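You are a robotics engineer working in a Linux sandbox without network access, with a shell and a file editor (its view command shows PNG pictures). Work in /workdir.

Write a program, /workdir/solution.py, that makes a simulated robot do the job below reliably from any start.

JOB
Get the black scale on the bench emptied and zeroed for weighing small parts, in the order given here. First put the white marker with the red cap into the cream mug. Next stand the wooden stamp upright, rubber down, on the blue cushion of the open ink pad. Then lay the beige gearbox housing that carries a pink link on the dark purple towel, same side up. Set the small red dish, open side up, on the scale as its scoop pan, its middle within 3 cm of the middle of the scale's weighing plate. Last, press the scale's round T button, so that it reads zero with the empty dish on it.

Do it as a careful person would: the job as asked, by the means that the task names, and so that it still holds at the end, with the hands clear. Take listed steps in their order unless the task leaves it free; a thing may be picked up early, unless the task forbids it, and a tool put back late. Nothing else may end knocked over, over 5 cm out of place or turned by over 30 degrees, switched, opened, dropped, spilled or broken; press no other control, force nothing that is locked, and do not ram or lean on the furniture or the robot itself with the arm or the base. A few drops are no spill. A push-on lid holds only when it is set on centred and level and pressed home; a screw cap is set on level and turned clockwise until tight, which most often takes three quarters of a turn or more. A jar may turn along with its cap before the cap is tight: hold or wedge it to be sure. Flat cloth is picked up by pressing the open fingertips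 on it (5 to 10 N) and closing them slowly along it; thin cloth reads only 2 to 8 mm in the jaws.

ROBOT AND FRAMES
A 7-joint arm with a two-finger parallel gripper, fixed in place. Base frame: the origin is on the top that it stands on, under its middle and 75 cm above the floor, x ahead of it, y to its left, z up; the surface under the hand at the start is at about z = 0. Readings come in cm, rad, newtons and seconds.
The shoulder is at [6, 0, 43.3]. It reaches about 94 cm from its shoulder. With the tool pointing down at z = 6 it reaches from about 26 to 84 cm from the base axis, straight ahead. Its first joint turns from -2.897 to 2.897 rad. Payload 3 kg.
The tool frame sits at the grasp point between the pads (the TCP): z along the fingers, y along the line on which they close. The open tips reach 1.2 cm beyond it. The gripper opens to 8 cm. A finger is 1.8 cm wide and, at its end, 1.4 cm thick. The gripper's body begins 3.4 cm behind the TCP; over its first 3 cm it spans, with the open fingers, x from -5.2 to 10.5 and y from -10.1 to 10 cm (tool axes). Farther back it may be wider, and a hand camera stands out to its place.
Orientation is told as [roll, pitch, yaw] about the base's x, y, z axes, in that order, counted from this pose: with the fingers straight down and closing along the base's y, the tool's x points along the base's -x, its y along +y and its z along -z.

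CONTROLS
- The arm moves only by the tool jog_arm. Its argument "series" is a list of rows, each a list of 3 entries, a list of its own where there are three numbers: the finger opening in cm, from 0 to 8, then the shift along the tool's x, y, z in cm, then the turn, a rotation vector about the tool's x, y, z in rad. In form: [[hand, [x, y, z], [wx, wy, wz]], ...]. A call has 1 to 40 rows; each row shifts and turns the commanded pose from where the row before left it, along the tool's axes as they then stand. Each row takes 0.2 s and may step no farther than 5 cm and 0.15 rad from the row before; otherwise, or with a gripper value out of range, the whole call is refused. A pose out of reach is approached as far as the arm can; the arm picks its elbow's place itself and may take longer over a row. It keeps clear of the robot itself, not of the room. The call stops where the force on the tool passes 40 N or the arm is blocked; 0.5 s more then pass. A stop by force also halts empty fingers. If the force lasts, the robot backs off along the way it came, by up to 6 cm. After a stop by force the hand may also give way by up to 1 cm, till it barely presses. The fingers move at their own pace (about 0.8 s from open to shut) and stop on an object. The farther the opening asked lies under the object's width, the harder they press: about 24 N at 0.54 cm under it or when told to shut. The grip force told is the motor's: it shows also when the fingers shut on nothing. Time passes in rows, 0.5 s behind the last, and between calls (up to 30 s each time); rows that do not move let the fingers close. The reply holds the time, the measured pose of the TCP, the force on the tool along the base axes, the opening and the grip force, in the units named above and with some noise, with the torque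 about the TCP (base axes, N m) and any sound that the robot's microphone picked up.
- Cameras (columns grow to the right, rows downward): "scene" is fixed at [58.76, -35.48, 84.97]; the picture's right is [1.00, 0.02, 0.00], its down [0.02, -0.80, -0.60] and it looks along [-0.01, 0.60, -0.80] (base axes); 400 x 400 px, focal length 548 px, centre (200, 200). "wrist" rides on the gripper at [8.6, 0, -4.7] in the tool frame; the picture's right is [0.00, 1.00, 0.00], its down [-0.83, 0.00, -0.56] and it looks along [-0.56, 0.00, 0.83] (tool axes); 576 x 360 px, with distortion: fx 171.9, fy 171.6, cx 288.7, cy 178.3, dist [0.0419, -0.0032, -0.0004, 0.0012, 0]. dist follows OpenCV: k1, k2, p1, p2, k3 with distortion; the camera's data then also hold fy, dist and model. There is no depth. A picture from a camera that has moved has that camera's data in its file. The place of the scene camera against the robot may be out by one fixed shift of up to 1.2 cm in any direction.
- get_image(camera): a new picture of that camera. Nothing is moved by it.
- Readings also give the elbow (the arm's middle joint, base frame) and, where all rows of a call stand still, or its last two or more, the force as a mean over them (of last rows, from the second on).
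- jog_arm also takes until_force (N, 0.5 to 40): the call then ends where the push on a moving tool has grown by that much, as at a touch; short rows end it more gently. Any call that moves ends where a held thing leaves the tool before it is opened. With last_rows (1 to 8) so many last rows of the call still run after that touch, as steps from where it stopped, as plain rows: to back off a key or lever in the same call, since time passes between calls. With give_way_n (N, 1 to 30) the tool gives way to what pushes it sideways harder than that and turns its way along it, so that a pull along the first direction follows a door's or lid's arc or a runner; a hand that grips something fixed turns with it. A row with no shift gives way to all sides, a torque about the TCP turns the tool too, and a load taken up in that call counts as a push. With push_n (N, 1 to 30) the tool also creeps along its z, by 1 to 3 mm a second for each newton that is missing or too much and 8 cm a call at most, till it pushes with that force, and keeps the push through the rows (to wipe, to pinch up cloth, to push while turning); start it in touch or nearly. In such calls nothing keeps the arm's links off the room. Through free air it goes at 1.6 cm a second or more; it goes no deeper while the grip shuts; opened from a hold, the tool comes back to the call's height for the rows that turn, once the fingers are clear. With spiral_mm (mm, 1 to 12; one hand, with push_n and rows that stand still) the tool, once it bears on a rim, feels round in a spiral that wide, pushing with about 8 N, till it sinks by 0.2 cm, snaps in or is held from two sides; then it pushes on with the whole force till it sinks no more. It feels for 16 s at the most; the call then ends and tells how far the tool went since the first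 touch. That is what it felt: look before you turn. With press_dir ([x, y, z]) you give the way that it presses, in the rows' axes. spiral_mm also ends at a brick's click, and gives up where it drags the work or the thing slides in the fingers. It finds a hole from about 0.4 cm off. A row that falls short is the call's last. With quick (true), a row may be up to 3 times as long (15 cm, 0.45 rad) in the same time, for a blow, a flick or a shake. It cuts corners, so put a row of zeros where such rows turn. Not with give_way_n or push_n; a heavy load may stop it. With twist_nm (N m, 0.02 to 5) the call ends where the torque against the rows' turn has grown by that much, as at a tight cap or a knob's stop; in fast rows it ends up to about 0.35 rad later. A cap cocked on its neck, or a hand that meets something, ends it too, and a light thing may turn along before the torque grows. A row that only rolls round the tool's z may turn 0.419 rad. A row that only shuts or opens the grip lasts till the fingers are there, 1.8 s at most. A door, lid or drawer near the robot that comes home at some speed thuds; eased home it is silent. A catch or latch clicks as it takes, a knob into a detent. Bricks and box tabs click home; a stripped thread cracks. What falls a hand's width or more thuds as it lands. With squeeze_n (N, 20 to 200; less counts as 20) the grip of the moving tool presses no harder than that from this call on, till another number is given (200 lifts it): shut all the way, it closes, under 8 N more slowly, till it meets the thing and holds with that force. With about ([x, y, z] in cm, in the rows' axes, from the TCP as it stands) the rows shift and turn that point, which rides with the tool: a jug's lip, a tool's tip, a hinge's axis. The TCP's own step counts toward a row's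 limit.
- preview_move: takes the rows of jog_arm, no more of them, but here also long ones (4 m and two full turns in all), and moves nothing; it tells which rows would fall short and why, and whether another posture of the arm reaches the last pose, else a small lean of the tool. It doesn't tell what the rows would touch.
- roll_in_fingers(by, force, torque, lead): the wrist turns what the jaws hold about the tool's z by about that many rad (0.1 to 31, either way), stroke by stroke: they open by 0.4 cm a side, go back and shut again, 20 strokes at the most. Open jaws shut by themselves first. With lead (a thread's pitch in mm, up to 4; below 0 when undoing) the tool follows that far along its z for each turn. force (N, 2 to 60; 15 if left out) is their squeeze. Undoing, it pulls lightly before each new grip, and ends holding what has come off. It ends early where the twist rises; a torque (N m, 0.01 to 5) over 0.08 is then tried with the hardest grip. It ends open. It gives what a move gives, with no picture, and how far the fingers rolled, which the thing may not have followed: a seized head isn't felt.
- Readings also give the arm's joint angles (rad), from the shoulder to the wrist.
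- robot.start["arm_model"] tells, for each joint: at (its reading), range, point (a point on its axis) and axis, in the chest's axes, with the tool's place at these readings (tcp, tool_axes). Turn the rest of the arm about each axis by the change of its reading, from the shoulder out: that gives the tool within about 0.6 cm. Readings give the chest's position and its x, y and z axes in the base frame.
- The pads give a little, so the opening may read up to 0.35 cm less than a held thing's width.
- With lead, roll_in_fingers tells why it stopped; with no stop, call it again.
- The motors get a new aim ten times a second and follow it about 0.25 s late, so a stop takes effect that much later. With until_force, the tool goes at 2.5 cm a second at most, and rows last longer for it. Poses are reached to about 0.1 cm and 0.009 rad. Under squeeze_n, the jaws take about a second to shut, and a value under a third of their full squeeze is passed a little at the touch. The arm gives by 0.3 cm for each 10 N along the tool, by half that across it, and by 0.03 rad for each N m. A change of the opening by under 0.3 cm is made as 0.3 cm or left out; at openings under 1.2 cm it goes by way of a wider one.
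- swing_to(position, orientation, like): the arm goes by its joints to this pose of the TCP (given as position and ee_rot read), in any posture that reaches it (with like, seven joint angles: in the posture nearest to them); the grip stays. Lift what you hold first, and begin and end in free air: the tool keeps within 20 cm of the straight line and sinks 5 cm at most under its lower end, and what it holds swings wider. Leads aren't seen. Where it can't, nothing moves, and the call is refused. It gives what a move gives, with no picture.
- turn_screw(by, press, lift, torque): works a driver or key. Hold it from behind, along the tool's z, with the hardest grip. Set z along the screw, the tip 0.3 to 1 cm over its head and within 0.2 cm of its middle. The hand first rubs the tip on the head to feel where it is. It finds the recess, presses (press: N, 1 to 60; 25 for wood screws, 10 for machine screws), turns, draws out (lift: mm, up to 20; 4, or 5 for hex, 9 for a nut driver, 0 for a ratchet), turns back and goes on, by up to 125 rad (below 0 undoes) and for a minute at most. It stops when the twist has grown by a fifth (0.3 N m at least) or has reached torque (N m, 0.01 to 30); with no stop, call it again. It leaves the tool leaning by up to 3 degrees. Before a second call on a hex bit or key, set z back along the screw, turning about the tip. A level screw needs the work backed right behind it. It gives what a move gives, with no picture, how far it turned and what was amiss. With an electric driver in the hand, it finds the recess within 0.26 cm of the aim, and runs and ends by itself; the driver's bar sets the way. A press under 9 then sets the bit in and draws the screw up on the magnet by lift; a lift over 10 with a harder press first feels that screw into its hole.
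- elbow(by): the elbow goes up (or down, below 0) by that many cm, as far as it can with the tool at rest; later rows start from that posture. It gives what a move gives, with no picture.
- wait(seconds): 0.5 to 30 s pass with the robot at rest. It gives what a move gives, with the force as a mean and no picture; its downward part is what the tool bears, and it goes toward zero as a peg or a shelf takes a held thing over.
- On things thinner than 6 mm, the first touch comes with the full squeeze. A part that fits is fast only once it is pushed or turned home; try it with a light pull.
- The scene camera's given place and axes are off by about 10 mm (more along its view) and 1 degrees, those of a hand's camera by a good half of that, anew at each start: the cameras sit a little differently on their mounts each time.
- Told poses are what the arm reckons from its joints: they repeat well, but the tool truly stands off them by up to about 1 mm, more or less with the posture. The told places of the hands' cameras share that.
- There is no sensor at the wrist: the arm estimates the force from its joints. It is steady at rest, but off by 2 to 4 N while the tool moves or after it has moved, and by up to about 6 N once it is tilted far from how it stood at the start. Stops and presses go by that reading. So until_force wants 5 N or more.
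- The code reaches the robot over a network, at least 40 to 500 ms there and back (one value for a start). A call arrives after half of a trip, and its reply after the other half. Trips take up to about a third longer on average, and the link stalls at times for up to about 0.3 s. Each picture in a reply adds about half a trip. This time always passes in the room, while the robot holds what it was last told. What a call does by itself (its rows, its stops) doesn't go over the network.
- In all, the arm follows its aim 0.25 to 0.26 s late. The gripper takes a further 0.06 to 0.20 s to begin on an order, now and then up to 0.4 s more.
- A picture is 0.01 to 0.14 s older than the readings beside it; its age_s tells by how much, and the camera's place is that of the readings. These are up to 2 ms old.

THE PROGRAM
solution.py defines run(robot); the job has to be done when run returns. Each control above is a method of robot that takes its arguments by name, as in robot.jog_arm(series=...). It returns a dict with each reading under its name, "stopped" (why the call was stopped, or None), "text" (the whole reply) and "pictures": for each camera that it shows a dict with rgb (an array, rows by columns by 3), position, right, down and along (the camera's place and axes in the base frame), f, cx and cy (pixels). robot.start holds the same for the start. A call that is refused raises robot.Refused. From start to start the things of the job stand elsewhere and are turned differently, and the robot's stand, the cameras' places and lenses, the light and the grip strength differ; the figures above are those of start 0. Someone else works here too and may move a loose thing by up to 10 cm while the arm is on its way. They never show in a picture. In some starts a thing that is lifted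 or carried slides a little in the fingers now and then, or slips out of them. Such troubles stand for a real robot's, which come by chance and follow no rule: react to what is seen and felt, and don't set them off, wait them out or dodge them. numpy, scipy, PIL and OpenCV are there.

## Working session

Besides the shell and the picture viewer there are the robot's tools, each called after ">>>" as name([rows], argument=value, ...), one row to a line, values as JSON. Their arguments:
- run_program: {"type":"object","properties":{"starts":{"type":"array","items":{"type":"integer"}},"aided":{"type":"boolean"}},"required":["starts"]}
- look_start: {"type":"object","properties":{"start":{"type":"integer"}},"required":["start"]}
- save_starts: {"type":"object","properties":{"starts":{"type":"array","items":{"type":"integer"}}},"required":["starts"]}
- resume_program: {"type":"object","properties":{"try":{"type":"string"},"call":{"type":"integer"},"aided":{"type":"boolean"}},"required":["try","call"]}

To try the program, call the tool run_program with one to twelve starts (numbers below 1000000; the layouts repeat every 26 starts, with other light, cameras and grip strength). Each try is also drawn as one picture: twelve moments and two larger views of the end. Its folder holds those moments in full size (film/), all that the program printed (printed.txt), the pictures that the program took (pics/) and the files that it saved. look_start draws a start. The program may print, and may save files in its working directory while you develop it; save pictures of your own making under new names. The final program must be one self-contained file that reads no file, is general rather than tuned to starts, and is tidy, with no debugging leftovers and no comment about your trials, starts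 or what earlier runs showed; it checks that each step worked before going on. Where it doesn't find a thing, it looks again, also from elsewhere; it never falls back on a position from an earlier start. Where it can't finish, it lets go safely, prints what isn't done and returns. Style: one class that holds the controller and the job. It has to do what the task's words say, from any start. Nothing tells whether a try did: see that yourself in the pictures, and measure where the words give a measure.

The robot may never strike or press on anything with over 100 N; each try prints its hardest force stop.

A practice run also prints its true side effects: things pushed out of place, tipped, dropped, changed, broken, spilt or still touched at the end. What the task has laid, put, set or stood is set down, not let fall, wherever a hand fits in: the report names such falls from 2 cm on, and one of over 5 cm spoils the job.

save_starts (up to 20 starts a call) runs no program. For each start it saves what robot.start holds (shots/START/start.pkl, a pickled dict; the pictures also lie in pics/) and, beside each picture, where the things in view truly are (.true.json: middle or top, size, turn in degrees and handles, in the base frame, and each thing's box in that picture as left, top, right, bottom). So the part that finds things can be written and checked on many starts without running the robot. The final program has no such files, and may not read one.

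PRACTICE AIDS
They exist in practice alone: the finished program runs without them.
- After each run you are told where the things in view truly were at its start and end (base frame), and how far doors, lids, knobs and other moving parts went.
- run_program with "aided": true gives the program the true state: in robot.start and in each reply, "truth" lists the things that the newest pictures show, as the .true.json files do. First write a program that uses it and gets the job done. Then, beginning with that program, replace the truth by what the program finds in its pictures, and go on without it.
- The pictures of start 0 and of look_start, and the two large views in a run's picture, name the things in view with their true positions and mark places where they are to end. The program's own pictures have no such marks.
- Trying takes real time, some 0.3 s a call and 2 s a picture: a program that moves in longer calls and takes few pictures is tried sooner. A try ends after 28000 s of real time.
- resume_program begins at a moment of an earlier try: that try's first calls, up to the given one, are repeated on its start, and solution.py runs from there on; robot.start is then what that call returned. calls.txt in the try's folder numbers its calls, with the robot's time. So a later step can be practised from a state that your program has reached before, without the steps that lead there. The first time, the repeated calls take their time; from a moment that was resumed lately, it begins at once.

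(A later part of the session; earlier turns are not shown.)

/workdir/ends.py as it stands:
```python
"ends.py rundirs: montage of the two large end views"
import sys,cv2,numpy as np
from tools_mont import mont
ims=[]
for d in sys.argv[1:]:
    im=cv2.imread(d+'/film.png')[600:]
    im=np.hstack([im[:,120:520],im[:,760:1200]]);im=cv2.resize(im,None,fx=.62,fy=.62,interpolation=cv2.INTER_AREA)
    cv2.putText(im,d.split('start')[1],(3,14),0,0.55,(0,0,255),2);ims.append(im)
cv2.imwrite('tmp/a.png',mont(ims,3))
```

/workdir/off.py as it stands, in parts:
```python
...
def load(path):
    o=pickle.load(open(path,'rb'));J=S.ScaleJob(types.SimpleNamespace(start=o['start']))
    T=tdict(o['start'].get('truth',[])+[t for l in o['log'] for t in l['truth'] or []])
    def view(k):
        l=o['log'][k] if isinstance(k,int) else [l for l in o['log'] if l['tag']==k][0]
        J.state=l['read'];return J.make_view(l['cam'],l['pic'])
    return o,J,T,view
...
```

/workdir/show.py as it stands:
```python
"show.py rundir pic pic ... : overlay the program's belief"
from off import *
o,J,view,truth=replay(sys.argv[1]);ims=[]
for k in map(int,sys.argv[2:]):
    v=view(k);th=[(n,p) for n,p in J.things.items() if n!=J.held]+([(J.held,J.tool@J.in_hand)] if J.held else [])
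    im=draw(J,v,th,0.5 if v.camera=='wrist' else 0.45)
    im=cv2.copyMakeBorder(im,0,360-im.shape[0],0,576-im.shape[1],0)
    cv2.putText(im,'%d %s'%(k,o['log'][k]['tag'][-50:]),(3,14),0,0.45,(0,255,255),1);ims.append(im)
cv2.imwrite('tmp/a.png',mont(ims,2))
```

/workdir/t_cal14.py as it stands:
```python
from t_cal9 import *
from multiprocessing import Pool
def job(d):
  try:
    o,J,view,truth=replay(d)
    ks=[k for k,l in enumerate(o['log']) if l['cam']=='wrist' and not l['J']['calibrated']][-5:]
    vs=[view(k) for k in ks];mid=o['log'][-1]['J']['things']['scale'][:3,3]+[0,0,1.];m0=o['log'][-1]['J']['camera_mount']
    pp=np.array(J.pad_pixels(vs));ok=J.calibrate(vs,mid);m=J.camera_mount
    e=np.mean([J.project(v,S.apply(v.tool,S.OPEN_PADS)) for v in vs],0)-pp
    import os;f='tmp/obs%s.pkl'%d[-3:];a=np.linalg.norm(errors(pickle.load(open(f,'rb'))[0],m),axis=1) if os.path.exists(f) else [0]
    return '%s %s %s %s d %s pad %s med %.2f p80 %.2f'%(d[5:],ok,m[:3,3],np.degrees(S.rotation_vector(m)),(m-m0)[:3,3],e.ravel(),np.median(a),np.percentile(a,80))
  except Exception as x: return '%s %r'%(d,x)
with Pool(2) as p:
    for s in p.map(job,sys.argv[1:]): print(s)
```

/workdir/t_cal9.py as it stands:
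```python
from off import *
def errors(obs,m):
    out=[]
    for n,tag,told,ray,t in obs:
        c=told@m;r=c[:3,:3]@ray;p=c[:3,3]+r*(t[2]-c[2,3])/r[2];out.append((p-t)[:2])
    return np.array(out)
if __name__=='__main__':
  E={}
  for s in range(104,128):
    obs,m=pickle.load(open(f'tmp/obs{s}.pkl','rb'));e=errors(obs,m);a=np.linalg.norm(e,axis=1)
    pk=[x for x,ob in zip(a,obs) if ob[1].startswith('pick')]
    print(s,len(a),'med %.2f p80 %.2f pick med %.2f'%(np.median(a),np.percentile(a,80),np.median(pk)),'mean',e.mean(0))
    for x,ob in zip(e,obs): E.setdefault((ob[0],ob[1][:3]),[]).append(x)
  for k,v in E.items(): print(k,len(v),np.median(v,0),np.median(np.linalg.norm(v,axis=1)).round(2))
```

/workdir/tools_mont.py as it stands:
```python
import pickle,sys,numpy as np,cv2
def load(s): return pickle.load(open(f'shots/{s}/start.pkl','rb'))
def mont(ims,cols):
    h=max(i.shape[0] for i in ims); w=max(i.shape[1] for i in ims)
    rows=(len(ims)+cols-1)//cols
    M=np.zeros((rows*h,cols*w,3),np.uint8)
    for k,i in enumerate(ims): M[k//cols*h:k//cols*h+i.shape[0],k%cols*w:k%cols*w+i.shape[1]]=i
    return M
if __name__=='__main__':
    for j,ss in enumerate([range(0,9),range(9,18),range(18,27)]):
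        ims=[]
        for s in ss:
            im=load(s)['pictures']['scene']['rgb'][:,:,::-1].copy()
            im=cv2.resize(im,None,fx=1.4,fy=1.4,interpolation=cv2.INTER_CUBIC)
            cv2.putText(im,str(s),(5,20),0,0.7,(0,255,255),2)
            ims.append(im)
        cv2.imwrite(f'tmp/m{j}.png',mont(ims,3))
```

```bash
cd /workdir; for s in 138; do awk '/best_grasp dish/{f=1} f' runs/016_start$s/trace.txt | grep -vE "^(still_there|others_moved|lower|recognise| <- others|   pic)" | cut -c1-170 | head -130; done
```

```text
best_grasp dish
 <- best_grasp (15, 8.0)
pick dish
   #106 jog t204 n10  [23.81, 23.17, 15.44] F [2.2, 0.4, 0.6] w 7.99 g 0.0 j3 0.15  
 <- still_there dish True [23.77, 23.12, 0.0]
   #108 jog t207 n9  [23.76, 23.09, 5.38] F [2.2, -1.9, 0.7] w 7.99 g 0.0 j3 0.25  
 <- still_there dish True [23.61, 23.2, 0.0]
   #110 jog t209 n5  [23.58, 23.2, 5.38] F [3.4, -1.1, -1.0] w 7.99 g 0.0 j3 0.25  
   #111 jog t211 n7 {'until_force': 6.0} [23.62, 23.25, 3.57] F [2.3, -2.1, -1.7] w 7.99 g 0.0 j3 0.25  
   #112 jog t214 n12 {'until_force': 6.0} [23.57, 23.19, 2.22] F [2.0, -0.9, -0.5] w 7.99 g 0.0 j3 0.25  
 <- lower -0.057147983278999614
   #113 jog t215 n3  [23.56, 23.18, 2.23] F [2.0, -0.9, -0.5] w 6.85 g 40.0 j3 0.25  
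   #115 jog t217 n6  [23.6, 23.19, 3.77] F [2.0, -1.2, -2.7] w 6.85 g 39.6 j3 0.25  
put dish scale
   #116 jog t219 n8  [23.56, 23.14, 14.13] F [1.6, -0.6, -1.2] w 1.0 g 0.0 j3 0.12 STOP stopped in row 8: the held thing left the tool; the commande 
 <- put RAISED the dish slipped out of the fingers
let_go
   #117 jog t221 n3  [23.55, 23.12, 14.11] F [1.6, -0.3, -1.1] w 7.99 g 0.1 j3 0.12  
   #118 jog t224 n8  [23.51, 23.08, 18.09] F [2.8, 0.2, -2.8] w 7.99 g 0.1 j3 0.09  
   #119 jog t225 n5  [23.51, 23.09, 18.09] F [2.6, 0.1, -2.9] w 7.99 g 0.0 j3 0.09  
locate dish
   #120 jog t227 n6  [26.92, 25.87, 19.05] F [0.2, -2.0, -0.7] w 7.99 g 0.1 j3 0.13  
   #122 jog t231 n14  [26.52, 27.3, 20.12] F [2.7, -1.8, -0.8] w 7.99 g 0.1 j3 0.15  
 <- recognise dish True [23.65, 23.61, 0.0]
 <- locate dish None [23.65, 23.61, 0.0]
best_grasp dish
 <- best_grasp (5, 8.0)
pick dish
   #124 jog t236 n17  [23.66, 23.56, 15.17] F [2.9, -1.9, 2.4] w 7.99 g 0.0 j3 0.14  
 <- still_there dish True [23.62, 23.63, 0.0]
   #126 jog t238 n7  [23.6, 23.68, 7.2] F [1.8, -2.8, 1.4] w 7.99 g 0.0 j3 -0.15  
 <- still_there dish True [23.62, 23.6, 0.0]
   #128 jog t240 n5  [23.66, 23.6, 7.21] F [1.3, -2.7, 1.3] w 7.99 g 0.0 j3 -0.15  
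   #129 jog t243 n11 {'until_force': 6.0} [23.56, 23.56, 3.29] F [4.2, -2.0, 0.9] w 7.99 g 0.0 j3 -0.14  
   #130 jog t246 n12 {'until_force': 6.0} [23.61, 23.54, 2.0] F [3.1, -2.5, 1.4] w 7.99 g 0.0 j3 -0.09  
 <- lower -0.04999999999999982
   #131 jog t248 n3  [23.61, 23.54, 2.0] F [3.4, -2.5, 1.5] w 6.85 g 39.8 j3 -0.09  
   #133 jog t250 n6  [23.64, 23.59, 3.6] F [1.9, -2.2, -0.6] w 6.85 g 40.2 j3 -0.09  
put dish scale
   #134 jog t251 n5  [23.64, 23.56, 7.24] F [0.8, -1.4, -0.9] w 3.03 g 0.0 j3 -0.09 STOP stopped in row 5: the held thing left the tool; the commande 
 <- put RAISED the dish slipped out of the fingers
let_go
   #135 jog t253 n3  [23.64, 23.56, 7.23] F [0.7, -1.3, -1.1] w 7.96 g 0.1 j3 -0.09  
   #136 jog t256 n8  [23.7, 23.54, 11.28] F [1.3, -2.0, -2.6] w 7.96 g 0.2 j3 -0.08  
   #137 jog t257 n5  [23.66, 23.49, 15.17] F [1.3, -1.5, -2.0] w 7.96 g 0.0 j3 0.10  
locate dish
   #138 jog t259 n5  [26.98, 26.66, 18.94] F [1.2, -0.7, -0.5] w 7.96 g 0.1 j3 0.26  
   #140 jog t262 n14  [26.68, 26.79, 20.08] F [2.9, -3.1, -1.7] w 7.96 g 0.0 j3 0.26  
 <- recognise dish True [23.49, 23.18, 0.0]
 <- locate dish None [23.49, 23.18, 0.0]
best_grasp dish
 <- best_grasp (20, 8.0)
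pick dish
   #142 jog t268 n14  [23.55, 23.17, 15.39] F [3.3, -2.1, 0.7] w 7.96 g 0.1 j3 0.33  
 <- still_there dish True [23.38, 23.17, 0.0]
   #144 jog t270 n8  [23.33, 23.21, 5.45] F [2.2, -1.6, 1.9] w 7.96 g 0.1 j3 0.36  
 <- still_there dish True [23.22, 23.17, 0.0]
   #146 jog t272 n5  [23.29, 23.16, 5.47] F [2.6, -1.5, 1.3] w 7.96 g 0.1 j3 0.37  
   #147 jog t274 n7 {'until_force': 6.0} [23.18, 23.2, 3.43] F [1.6, -1.1, 1.3] w 7.96 g 0.0 j3 0.37  
   #148 jog t277 n11 {'until_force': 6.0} [23.2, 23.2, 2.27] F [2.6, -2.5, 2.4] w 7.96 g 0.1 j3 0.36  
 <- lower -0.007147983278999348
   #149 jog t278 n3  [23.2, 23.2, 2.27] F [2.6, -2.5, 2.5] w 6.85 g 40.2 j3 0.36  
   #151 jog t280 n6  [23.2, 23.18, 3.86] F [2.7, -0.9, -1.9] w 6.85 g 39.5 j3 0.37  
put dish scale
   #152 jog t282 n8  [23.23, 23.17, 14.09] F [2.0, -1.9, -2.3] w 6.85 g 40.6 j3 0.34  
   #153 jog t285 n24  [33.51, 27.0, 6.4] F [2.0, -1.1, -1.1] w 0.0 g 30.9 j3 0.14 STOP stopped in row 9: the held thing left the tool; the commande 
 <- put RAISED the dish slipped out of the fingers
let_go
   #154 jog t286 n3  [33.5, 26.97, 6.4] F [1.1, -0.4, -0.4] w 7.96 g 0.1 j3 0.14  
   #155 jog t289 n8  [33.47, 26.95, 10.39] F [0.4, -1.6, -2.8] w 7.96 g 0.0 j3 0.13  
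   #156 jog t290 n5  [33.45, 26.97, 15.47] F [2.2, -3.9, -0.8] w 7.96 g 0.1 j3 0.12  
locate dish
   #157 jog t292 n6  [34.55, 26.99, 19.48] F [0.1, -2.4, 0.8] w 7.96 g 0.1 j3 0.04  
   #159 jog t296 n13  [29.48, 26.95, 20.48] F [4.2, -2.7, -1.2] w 7.96 g 0.1 j3 0.06  
 <- recognise dish True [27.23, 24.95, 0.0]
 <- locate dish None [27.23, 24.95, 0.0]
best_grasp dish
 <- best_grasp (5, 8.0)
pick dish
   #161 jog t300 n13  [27.22, 24.93, 15.17] F [2.7, -1.2, 1.2] w 7.96 g 0.0 j3 0.05  
 <- still_there dish True [27.21, 24.95, 0.0]
   #163 jog t302 n8  [27.24, 24.95, 5.15] F [0.2, -1.5, -0.7] w 7.96 g 0.1 j3 -0.04  
 <- still_there dish True [27.13, 24.95, 0.0]
   #165 jog t304 n5  [27.1, 24.95, 5.22] F [1.2, -2.0, -0.1] w 7.96 g 0.1 j3 -0.05  
   #166 jog t306 n7 {'until_force': 6.0} [27.18, 24.98, 3.25] F [2.1, -2.3, 1.2] w 7.96 g 0.0 j3 -0.04  
   #167 jog t309 n12 {'until_force': 6.0} [27.16, 24.98, 2.18] F [2.9, -2.4, 2.2] w 7.96 g 0.0 j3 -0.04  
 <- lower 0.13000000000000034
   #168 jog t310 n3  [27.16, 24.99, 2.05] F [3.0, -2.6, 2.3] w 6.85 g 39.9 j3 -0.04  
   #170 jog t312 n6  [27.12, 24.96, 3.64] F [2.3, -2.9, -2.3] w 6.85 g 39.8 j3 -0.04  
put dish scale
   #171 jog t314 n5  [27.16, 24.98, 6.09] F [2.3, -3.1, -2.1] w 6.85 g 40.0 j3 -0.04  
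   #172 jog t316 n20  [36.7, 27.56, 6.1] F [1.8, -3.1, 0.5] w 1.85 g 0.0 j3 0.00 STOP stopped in row 6: the held thing left the tool; the commande 
 <- put RAISED the dish slipped out of the fingers
let_go
   #173 jog t318 n3  [36.69, 27.55, 6.09] F [1.6, -3.0, 0.6] w 7.99 g 0.1 j3 0.00  
   #174 jog t320 n8  [36.77, 27.57, 10.12] F [2.7, -1.4, -1.1] w 7.99 g 0.2 j3 0.04  
   #175 jog t322 n5  [36.69, 27.56, 15.18] F [3.0, -4.0, -0.5] w 7.99 g 0.1 j3 0.14  
locate dish
   #176 jog t323 n5  [36.75, 27.58, 16.58] F [1.8, -2.4, -0.8] w 7.99 g 0.0 j3 0.17  
   #177 jog t325 n5  [37.68, 27.48, 19.5] F [0.4, -1.1, -2.0] w 7.99 g 0.0 j3 0.21  
   #179 jog t328 n14  [32.11, 26.86, 20.59] F [4.3, -1.9, -0.7] w 7.99 g 0.1 j3 0.18  
 <- recognise dish True [31.04, 26.4, 0.0]
 <- locate dish None [31.04, 26.4, 0.0]
best_grasp dish
 <- best_grasp (0, 8.0)
pick dish
   #181 jog t333 n13  [31.06, 26.35, 15.26] F [1.0, -1.5, 0.8] w 7.99 g 0.0 j3 0.17  
 <- still_there dish True [31.01, 26.36, 0.0]
   #183 jog t335 n9  [31.04, 26.38, 5.15] F [1.0, -3.9, 0.9] w 7.99 g 0.0 j3 -0.08  
 <- still_there dish True [30.96, 26.34, 0.0]
   #185 jog t337 n5  [30.93, 26.31, 5.23] F [1.9, -2.8, 0.2] w 7.99 g 0.0 j3 -0.06  
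   #186 jog t339 n7 {'until_force': 6.0} [30.96, 26.38, 3.27] F [1.0, -1.8, 1.1] w 7.99 g 0.1 j3 -0.09  
   #187 jog t342 n12 {'until_force': 6.0} [30.96, 26.42, 2.06] F [1.8, -1.8, 0.2] w 7.99 g 0.1 j3 -0.10  
 <- lower 0.010000000000000231
   #188 jog t344 n3  [31.0, 26.34, 2.05] F [1.7, -2.4, -0.2] w 6.85 g 39.9 j3 -0.09  
   #190 jog t346 n6  [30.99, 26.31, 3.61] F [0.5, -1.5, -2.8] w 6.85 g 39.6 j3 -0.08  
put dish scale
   #191 jog t347 n5  [31.01, 26.33, 6.02] F [0.8, 0.1, -3.0] w 6.85 g 39.9 j3 -0.07  
   #192 jog t349 n18  [47.15, 27.91, 6.1] F [-0.1, -2.9, -1.3] w 1.59 g 0.1 j3 0.11 STOP stopped in row 8: the held thing left the tool; the commande 
 <- put RAISED the dish slipped out of the fingers
let_go
   #193 jog t351 n3  [47.16, 27.87, 6.1] F [-0.2, -2.2, -1.2] w 7.99 g 0.0 j3 0.11  
   #194 jog t354 n8  [47.1, 27.96, 10.07] F [0.5, -2.5, -3.4] w 7.99 g 0.1 j3 0.16  
   #195 jog t355 n5  [47.1, 27.91, 15.2] F [2.1, -1.0, -2.2] w 7.99 g 0.0 j3 0.25  
locate dish
   #196 jog t357 n5  [47.1, 27.9, 16.66] F [2.5, -1.5, -3.9] w 7.99 g 0.1 j3 0.27  
   #197 jog t358 n5  [48.21, 27.85, 19.42] F [-1.0, -0.1, -2.9] w 7.99 g 0.2 j3 0.30  
   #199 jog t362 n14  [41.05, 26.69, 20.73] F [4.6, -1.9, -0.1] w 7.99 g 0.0 j3 0.17  
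 <- recognise dish True [41.33, 27.74, 0.0]
 <- locate dish None [41.33, 27.74, 0.0]
```

```bash
cd /workdir && for d in runs/01[346]_start*; do echo -n "${d:5} "; awk '/^best_grasp dish/{f=1} f&&/<- best_grasp/{printf "%s ",$3$4} f&&/slipped/{printf "SLIP "} /^put dish/{printf "[%s] ",last} {if($0~/jog/){split($0,a," w ");last=substr(a[2],1,13)}}' $d/trace.txt; echo; done
```

```text
013_start104 (0,8.0) (5,8.0) [6.85 g 38.1 j] 
013_start105 (0,8.0) [6.84 g 38.8 j] 
013_start106 (9,2.8) [0.21 g 37.8 j] 
013_start107 (0,8.0) [6.84 g 42.6 j] 
013_start108 (15,8.0) [6.89 g 29.1 j] 
013_start109 (0,8.0) [6.86 g 22.0 j] 
013_start110 (0,8.0) [6.84 g 40.2 j] 
013_start111 (0,8.0) [6.86 g 34.3 j] 
013_start112 (20,8.0) [6.88 g 31.4 j] 
013_start113 (0,8.0) [6.86 g 32.6 j] 
013_start114 (5,8.0) [6.85 g 41.6 j] 
013_start115 (0,8.0) [6.85 g 38.1 j] 
014_start116 (0,8.0) [6.85 g 38.5 j] SLIP (5,8.0) [6.85 g 38.1 j] 
014_start117 (5,8.0) [6.85 g 37.1 j] 
014_start118 (0,8.0) [6.83 g 39.0 j] 
014_start119 (0,8.0) [6.87 g 23.2 j] 
014_start120 (0,8.0) (5,8.0) [6.86 g 26.2 j] 
014_start121 
014_start122 (0,8.0) [6.88 g 26.8 j] 
014_start123 (0,8.0) [6.9 g 29.8 j3] 
014_start124 (0,8.0) [6.86 g 21.2 j] 
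014_start125 (0,8.0) [6.86 g 21.2 j] 
014_start126 (0,8.0) [6.86 g 26.3 j] 
014_start127 (0,8.0) [6.87 g 21.9 j] 
016_start121 (0,8.0) [6.85 g 42.8 j] 
016_start128 (0,8.0) [6.83 g 44.0 j] SLIP (5,8.0) [6.83 g 43.8 j] 
016_start129 (0,8.0) [6.84 g 38.0 j] 
016_start130 (0,8.0) [6.86 g 26.7 j] 
016_start131 (5,8.0) [6.86 g 29.1 j] 
016_start132 (9,2.8) [0.22 g 39.8 j] 
016_start133 (0,8.0) [6.86 g 30.1 j] SLIP (5,8.0) [6.86 g 29.3 j] 
016_start134 (15,8.0) [6.86 g 35.8 j] 
016_start135 (0,8.0) [6.88 g 21.8 j] 
016_start136 (0,8.0) (0,8.0) [6.88 g 19.8 j] 
016_start137 (0,8.0) [6.84 g 36.5 j] 
016_start138 (15,8.0) [6.85 g 39.6 j] SLIP (5,8.0) [6.85 g 40.2 j] SLIP (20,8.0) [6.85 g 39.5 j] SLIP (5,8.0) [6.85 g 39.8 j] SLIP (0,8.0) [6.85 g 39.6 j] SLIP (0,8.0) [6.85 g 40.0 j] 
```

```bash
cd /workdir && for d in runs/01[346]_start*; do echo -n "${d:5} "; awk '/^put /{n=$2} /<- check_load True/{printf "slid:%s ",n} /slipped/{printf "SLIP:%s ",n}' $d/trace.txt; echo; done | awk 'NF>1'; grep -n "pic " runs/016_start138/trace.txt | wc -l; python3 - <<'E'
import pickle
o=pickle.load(open('runs/016_start138/out.pkl','rb'))
print([(k,l['tag']) for k,l in enumerate(o['log']) if l['J']['held']=='dish'])
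E
grep -B1 -A3 -i "left the tool" runs/016_start138/calls.txt | cut -c1-400 | head -20
```

```text
013_start104 slid:housing 
013_start107 slid:housing slid:dish 
013_start113 slid:marker 
014_start116 SLIP:dish 
014_start117 slid:marker slid:housing 
014_start119 SLIP:stamp SLIP:housing 
014_start121 slid:marker SLIP:marker 
016_start121 slid:marker 
016_start128 slid:housing SLIP:dish 
016_start130 slid:marker 
016_start133 SLIP:dish 
016_start135 slid:dish 
016_start137 slid:marker slid:marker 
016_start138 SLIP:dish SLIP:dish SLIP:dish SLIP:dish SLIP:dish 
70
[(39, 'pick:dish'), (44, 'pick:dish'), (49, 'pick:dish'), (54, 'pick:dish'), (59, 'pick:dish'), (64, 'pick:dish'), (65, 'put:dish')]
```

```bash
cd /workdir && python3 show.py runs/016_start138 38 39 44 49 64 65; sed -n 113,120p runs/016_start138/calls.txt | cut -c1-300
```

```text
113 215.2 s jog_arm
114 215.2 s get_image
115 217.1 s jog_arm
116 219.4 s jog_arm
117 221.4 s jog_arm
118 223.5 s jog_arm
119 225.1 s jog_arm
120 227.0 s jog_arm
```

View /workdir/tmp/a.png

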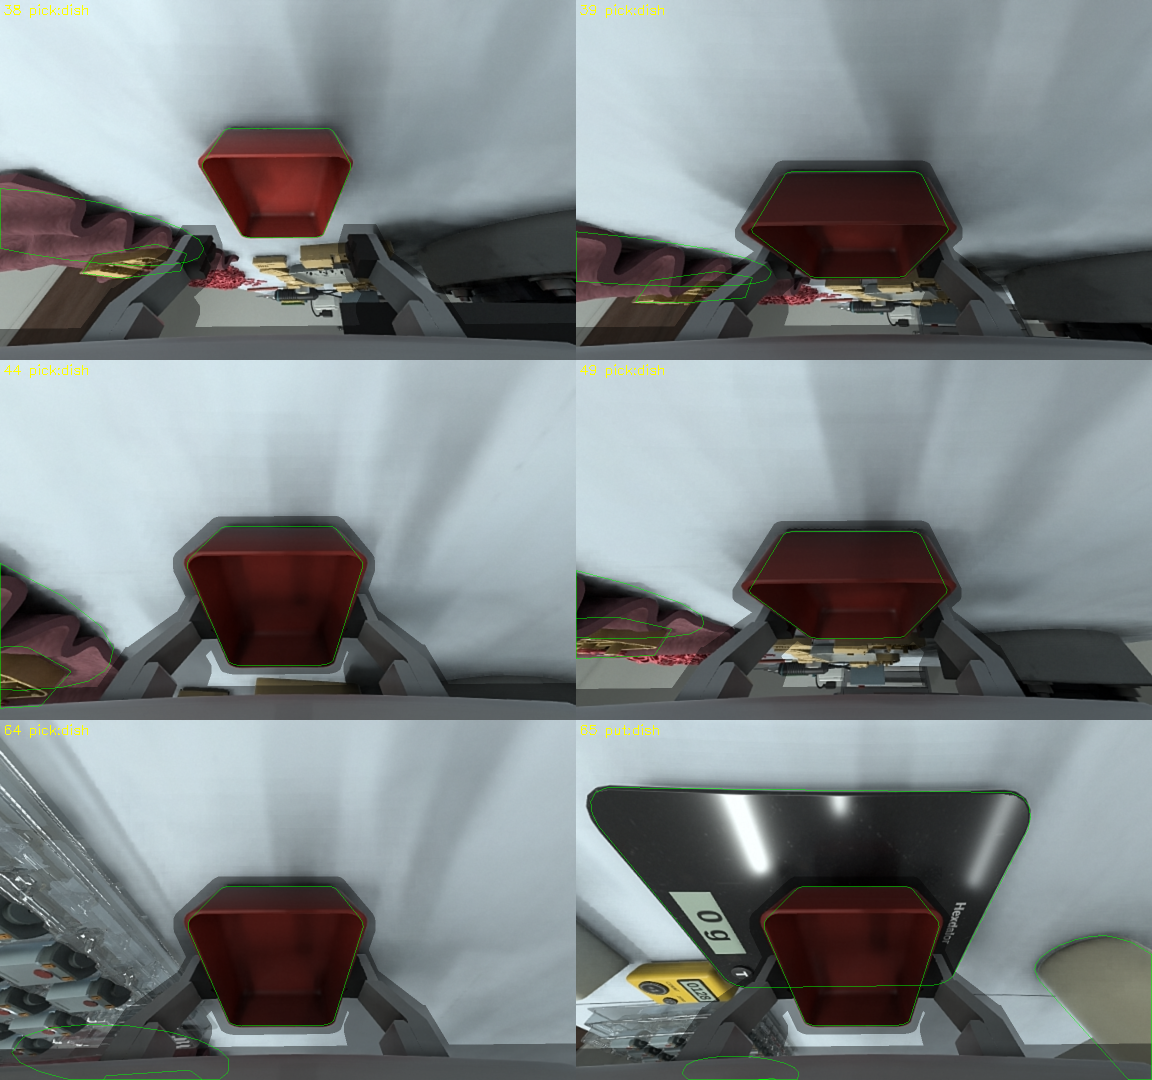

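```bash
cd /workdir && python3 t_cal14.py runs/016_start* | cut -c1-140; python3 ends.py runs/016_start*
```

```text
016_start121 True [-0.62 -0.13  1.65] [-0.16  0.04 -0.46] d [-0.   -0.01 -0.  ] pad [-0.72 -0.64 -0.04 -0.4 ] med 0.27 p80 0.55
016_start128 True [ 0.28 -0.59 -0.99] [ 0.13  0.05 -0.11] d [-0.02 -0.01 -0.  ] pad [-1.22 -0.89  0.81 -0.61] med 0.00 p80 0.00
016_start129 True [0.49 0.49 0.13] [-0.37  0.08  0.23] d [-0.03  0.01  0.01] pad [ 0.94 -0.38  1.1  -0.2 ] med 0.00 p80 0.00
016_start130 True [ 0.18  0.25 -0.15] [-0.36 -0.34 -0.3 ] d [-0.03  0.02  0.01] pad [-0.87 -0.7   0.65  0.59] med 0.00 p80 0.00
016_start131 True [-0.4  -0.08  1.6 ] [-0.5  -0.14 -0.37] d [-0.01 -0.01 -0.  ] pad [-0.77  0.74 -1.48 -0.53] med 0.00 p80 0.00
016_start132 True [0.05 0.04 0.43] [-0.52 -0.39  0.44] d [0.02 0.02 0.01] pad [-0.87 -0.1  -0.18 -0.19] med 0.00 p80 0.00
016_start133 True [-0.44 -0.41 -1.19] [-0.13  0.4  -0.12] d [-0.01 -0.02 -0.01] pad [-2.17 -1.42  1.07 -0.72] med 0.00 p80 0.00
016_start134 True [ 0.18 -0.    0.8 ] [-0.52  0.02  0.26] d [-0.01  0.01  0.  ] pad [-0.3  -0.34  0.14  0.1 ] med 0.00 p80 0.00
016_start135 True [ 1.1   0.13 -1.03] [-0.63 -0.26  0.17] d [-0.02  0.02  0.01] pad [-0.07 -0.14  2.12  0.35] med 0.00 p80 0.00
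016_start136 True [ 0.26 -0.19  0.71] [ 0.06 -0.05  0.04] d [-0.04 -0.01 -0.  ] pad [-0.16 -0.09  0.04  0.51] med 0.00 p80 0.00
016_start137 True [-0.33  0.64 -0.14] [0.02 0.27 0.48] d [ 0.   -0.   -0.01] pad [-0.58  0.28 -0.53 -0.18] med 0.00 p80 0.00
016_start138 True [ 0.5   0.04 -0.94] [-0.02  0.37  0.19] d [-0.    0.02  0.01] pad [-0.16 -0.47  1.42 -0.33] med 0.00 p80 0.00
```

View /workdir/tmp/a.png

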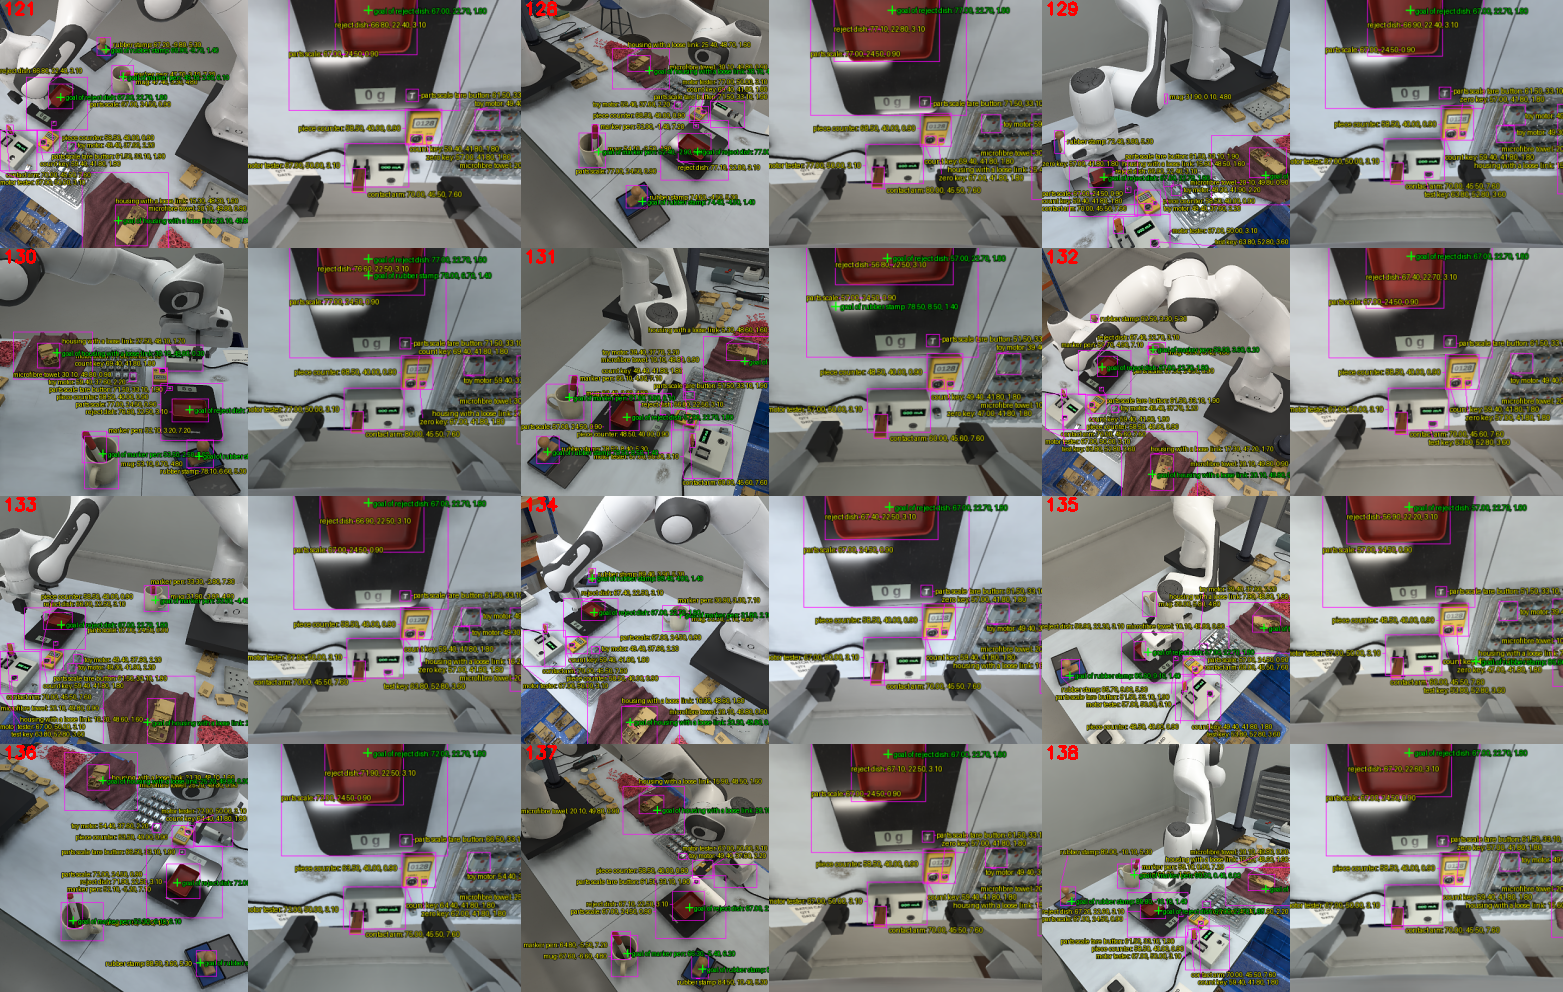

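```bash
cd /workdir && for s in 121 137 138; do awk '/^pick dish/{f=1} f&&/jog/' runs/016_start$s/trace.txt | sed -n 1,8p | cut -c1-130; echo; done; awk '/^pick dish/{n++} n==6&&/jog/' runs/016_start138/trace.txt | sed -n 1,9p | cut -c1-130
cat > solution.py <<'E'
def run(robot):
    "carry the held dish to and fro"
    still = [0.0, [0, 0, 0], [0, 0, 0]]
    r = robot.jog_arm(series=[[0.0, [0, 0, -0.8], [0, 0, 0]]] * 3 + [still])
    for n in range(24):
        sign = 1 if n % 2 == 0 else -1
        rows = [[0.0, [0, 0, -sign * s], [0, 0, sign * 0.04 * s]] for s in (0.7, 1.8, 2.5, 2.5, 1.8, 0.7)] + [still]
        r = robot.jog_arm(series=rows)
        if r["stopped"] or r["gripper_width"] < 6:
            print("lost at", n, r["clock"], r["gripper_width"], r["stopped"])
            return
    print("held", r["clock"], r["gripper_width"], r["grasp_force"])
E
```

```text
   #114 jog t216 n11  [31.94, 19.19, 15.21] F [0.9, 0.8, 0.4] w 7.99 g 0.0 j3 0.26  
   #116 jog t219 n9  [31.97, 19.17, 5.12] F [1.5, 0.9, 1.4] w 7.99 g 0.1 j3 -0.23  
   #118 jog t221 n5  [31.86, 19.32, 5.23] F [1.8, 0.0, 1.0] w 7.99 g 0.0 j3 -0.21  
   #119 jog t223 n7 {'until_force': 6.0} [31.91, 19.34, 3.25] F [1.3, 0.8, 1.6] w 7.99 g 0.0 j3 -0.23  
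   #120 jog t226 n12 {'until_force': 6.0} [31.91, 19.22, 2.07] F [0.6, 0.8, 0.6] w 7.99 g 0.1 j3 -0.24  
   #121 jog t227 n3  [31.9, 19.22, 2.08] F [0.6, 0.8, 0.7] w 6.85 g 43.0 j3 -0.24  
   #123 jog t229 n6  [31.87, 19.16, 3.64] F [0.9, -0.5, -0.4] w 6.85 g 42.8 j3 -0.24  
   #124 jog t231 n5  [31.83, 19.19, 6.05] F [2.0, 0.5, -0.3] w 6.85 g 42.8 j3 -0.22  

   #124 jog t241 n13  [35.89, 18.16, 15.25] F [1.8, -0.2, 0.3] w 8.0 g 0.1 j3 0.05  
   #126 jog t244 n9  [36.06, 18.25, 5.22] F [-0.5, 2.0, 0.8] w 8.0 g 0.0 j3 -0.03  
   #128 jog t246 n5  [35.91, 18.24, 5.22] F [-0.6, 1.4, 0.8] w 8.0 g 0.1 j3 -0.03  
   #129 jog t248 n7 {'until_force': 6.0} [35.91, 18.28, 3.22] F [0.5, 1.7, -0.5] w 8.0 g 0.0 j3 -0.03  
   #130 jog t250 n11 {'until_force': 6.0} [35.9, 18.26, 2.05] F [0.4, 0.6, -1.2] w 8.0 g 0.1 j3 -0.04  
   #131 jog t252 n3  [35.89, 18.26, 2.05] F [0.3, 0.4, -0.9] w 6.84 g 36.7 j3 -0.04  
   #133 jog t254 n6  [35.88, 18.27, 3.7] F [-0.5, 0.3, -1.7] w 6.84 g 36.5 j3 -0.04  
   #134 jog t256 n5  [35.87, 18.25, 6.0] F [1.2, -0.1, -0.6] w 6.84 g 37.0 j3 -0.03  

   #106 jog t204 n10  [23.81, 23.17, 15.44] F [2.2, 0.4, 0.6] w 7.99 g 0.0 j3 0.15  
   #108 jog t207 n9  [23.76, 23.09, 5.38] F [2.2, -1.9, 0.7] w 7.99 g 0.0 j3 0.25  
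   #110 jog t209 n5  [23.58, 23.2, 5.38] F [3.4, -1.1, -1.0] w 7.99 g 0.0 j3 0.25  
   #111 jog t211 n7 {'until_force': 6.0} [23.62, 23.25, 3.57] F [2.3, -2.1, -1.7] w 7.99 g 0.0 j3 0.25  
   #112 jog t214 n12 {'until_force': 6.0} [23.57, 23.19, 2.22] F [2.0, -0.9, -0.5] w 7.99 g 0.0 j3 0.25  
   #113 jog t215 n3  [23.56, 23.18, 2.23] F [2.0, -0.9, -0.5] w 6.85 g 40.0 j3 0.25  
   #115 jog t217 n6  [23.6, 23.19, 3.77] F [2.0, -1.2, -2.7] w 6.85 g 39.6 j3 0.25  
   #116 jog t219 n8  [23.56, 23.14, 14.13] F [1.6, -0.6, -1.2] w 1.0 g 0.0 j3 0.12 STOP stopped in row 8: the held thing left the 

   #201 jog t366 n13  [41.35, 27.76, 15.26] F [1.8, -3.6, 0.8] w 7.99 g 0.1 j3 0.26  
   #203 jog t369 n9  [41.34, 27.71, 5.09] F [2.6, -2.4, 2.1] w 7.99 g 0.0 j3 0.07  
   #205 jog t371 n5  [41.25, 27.73, 5.27] F [3.0, -3.1, 0.9] w 7.99 g 0.0 j3 0.07  
   #206 jog t373 n8 {'until_force': 6.0} [41.3, 27.66, 3.3] F [2.0, -1.5, 0.3] w 7.99 g 0.0 j3 0.03  
   #207 jog t376 n12 {'until_force': 6.0} [41.26, 27.66, 2.03] F [1.9, -0.2, -0.1] w 7.99 g 0.2 j3 0.03  
   #208 jog t377 n3  [41.24, 27.67, 2.04] F [1.8, -0.4, -1.0] w 6.85 g 39.7 j3 0.02  
   #210 jog t379 n6  [41.26, 27.68, 3.58] F [0.9, -4.2, -4.1] w 6.85 g 40.0 j3 0.04  
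   #211 jog t381 n5  [41.26, 27.67, 6.07] F [3.4, -2.9, -1.4] w 6.85 g 39.3 j3 0.07  
   #212 jog t385 n14  [66.94, 22.61, 6.07] F [0.3, -2.6, 1.0] w 6.85 g 40.6 j3 0.23  
```

```bash
cd /workdir && cat build.sh && cat solution.py | head -60 && ls runs | tail -20
```

```text
#!/bin/bash
# ./build.sh [dev]
cd /workdir; cat src/p*.py > solution.py; [ "$1" = dev ] && cat dev_tail.py >> solution.py; python3 -m py_compile solution.py && wc -l solution.py
def run(robot):
    "carry the held dish to and fro"
    still = [0.0, [0, 0, 0], [0, 0, 0]]
    r = robot.jog_arm(series=[[0.0, [0, 0, -0.8], [0, 0, 0]]] * 3 + [still])
    for n in range(24):
        sign = 1 if n % 2 == 0 else -1
        rows = [[0.0, [0, 0, -sign * s], [0, 0, sign * 0.04 * s]] for s in (0.7, 1.8, 2.5, 2.5, 1.8, 0.7)] + [still]
        r = robot.jog_arm(series=rows)
        if r["stopped"] or r["gripper_width"] < 6:
            print("lost at", n, r["clock"], r["gripper_width"], r["stopped"])
            return
    print("held", r["clock"], r["gripper_width"], r["grasp_force"])
014_start120
014_start121
014_start122
014_start123
014_start124
014_start125
014_start126
014_start127
016_start121
016_start128
016_start129
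016_start130
016_start131
016_start132
016_start133
016_start134
016_start135
016_start136
016_start137
016_start138
```

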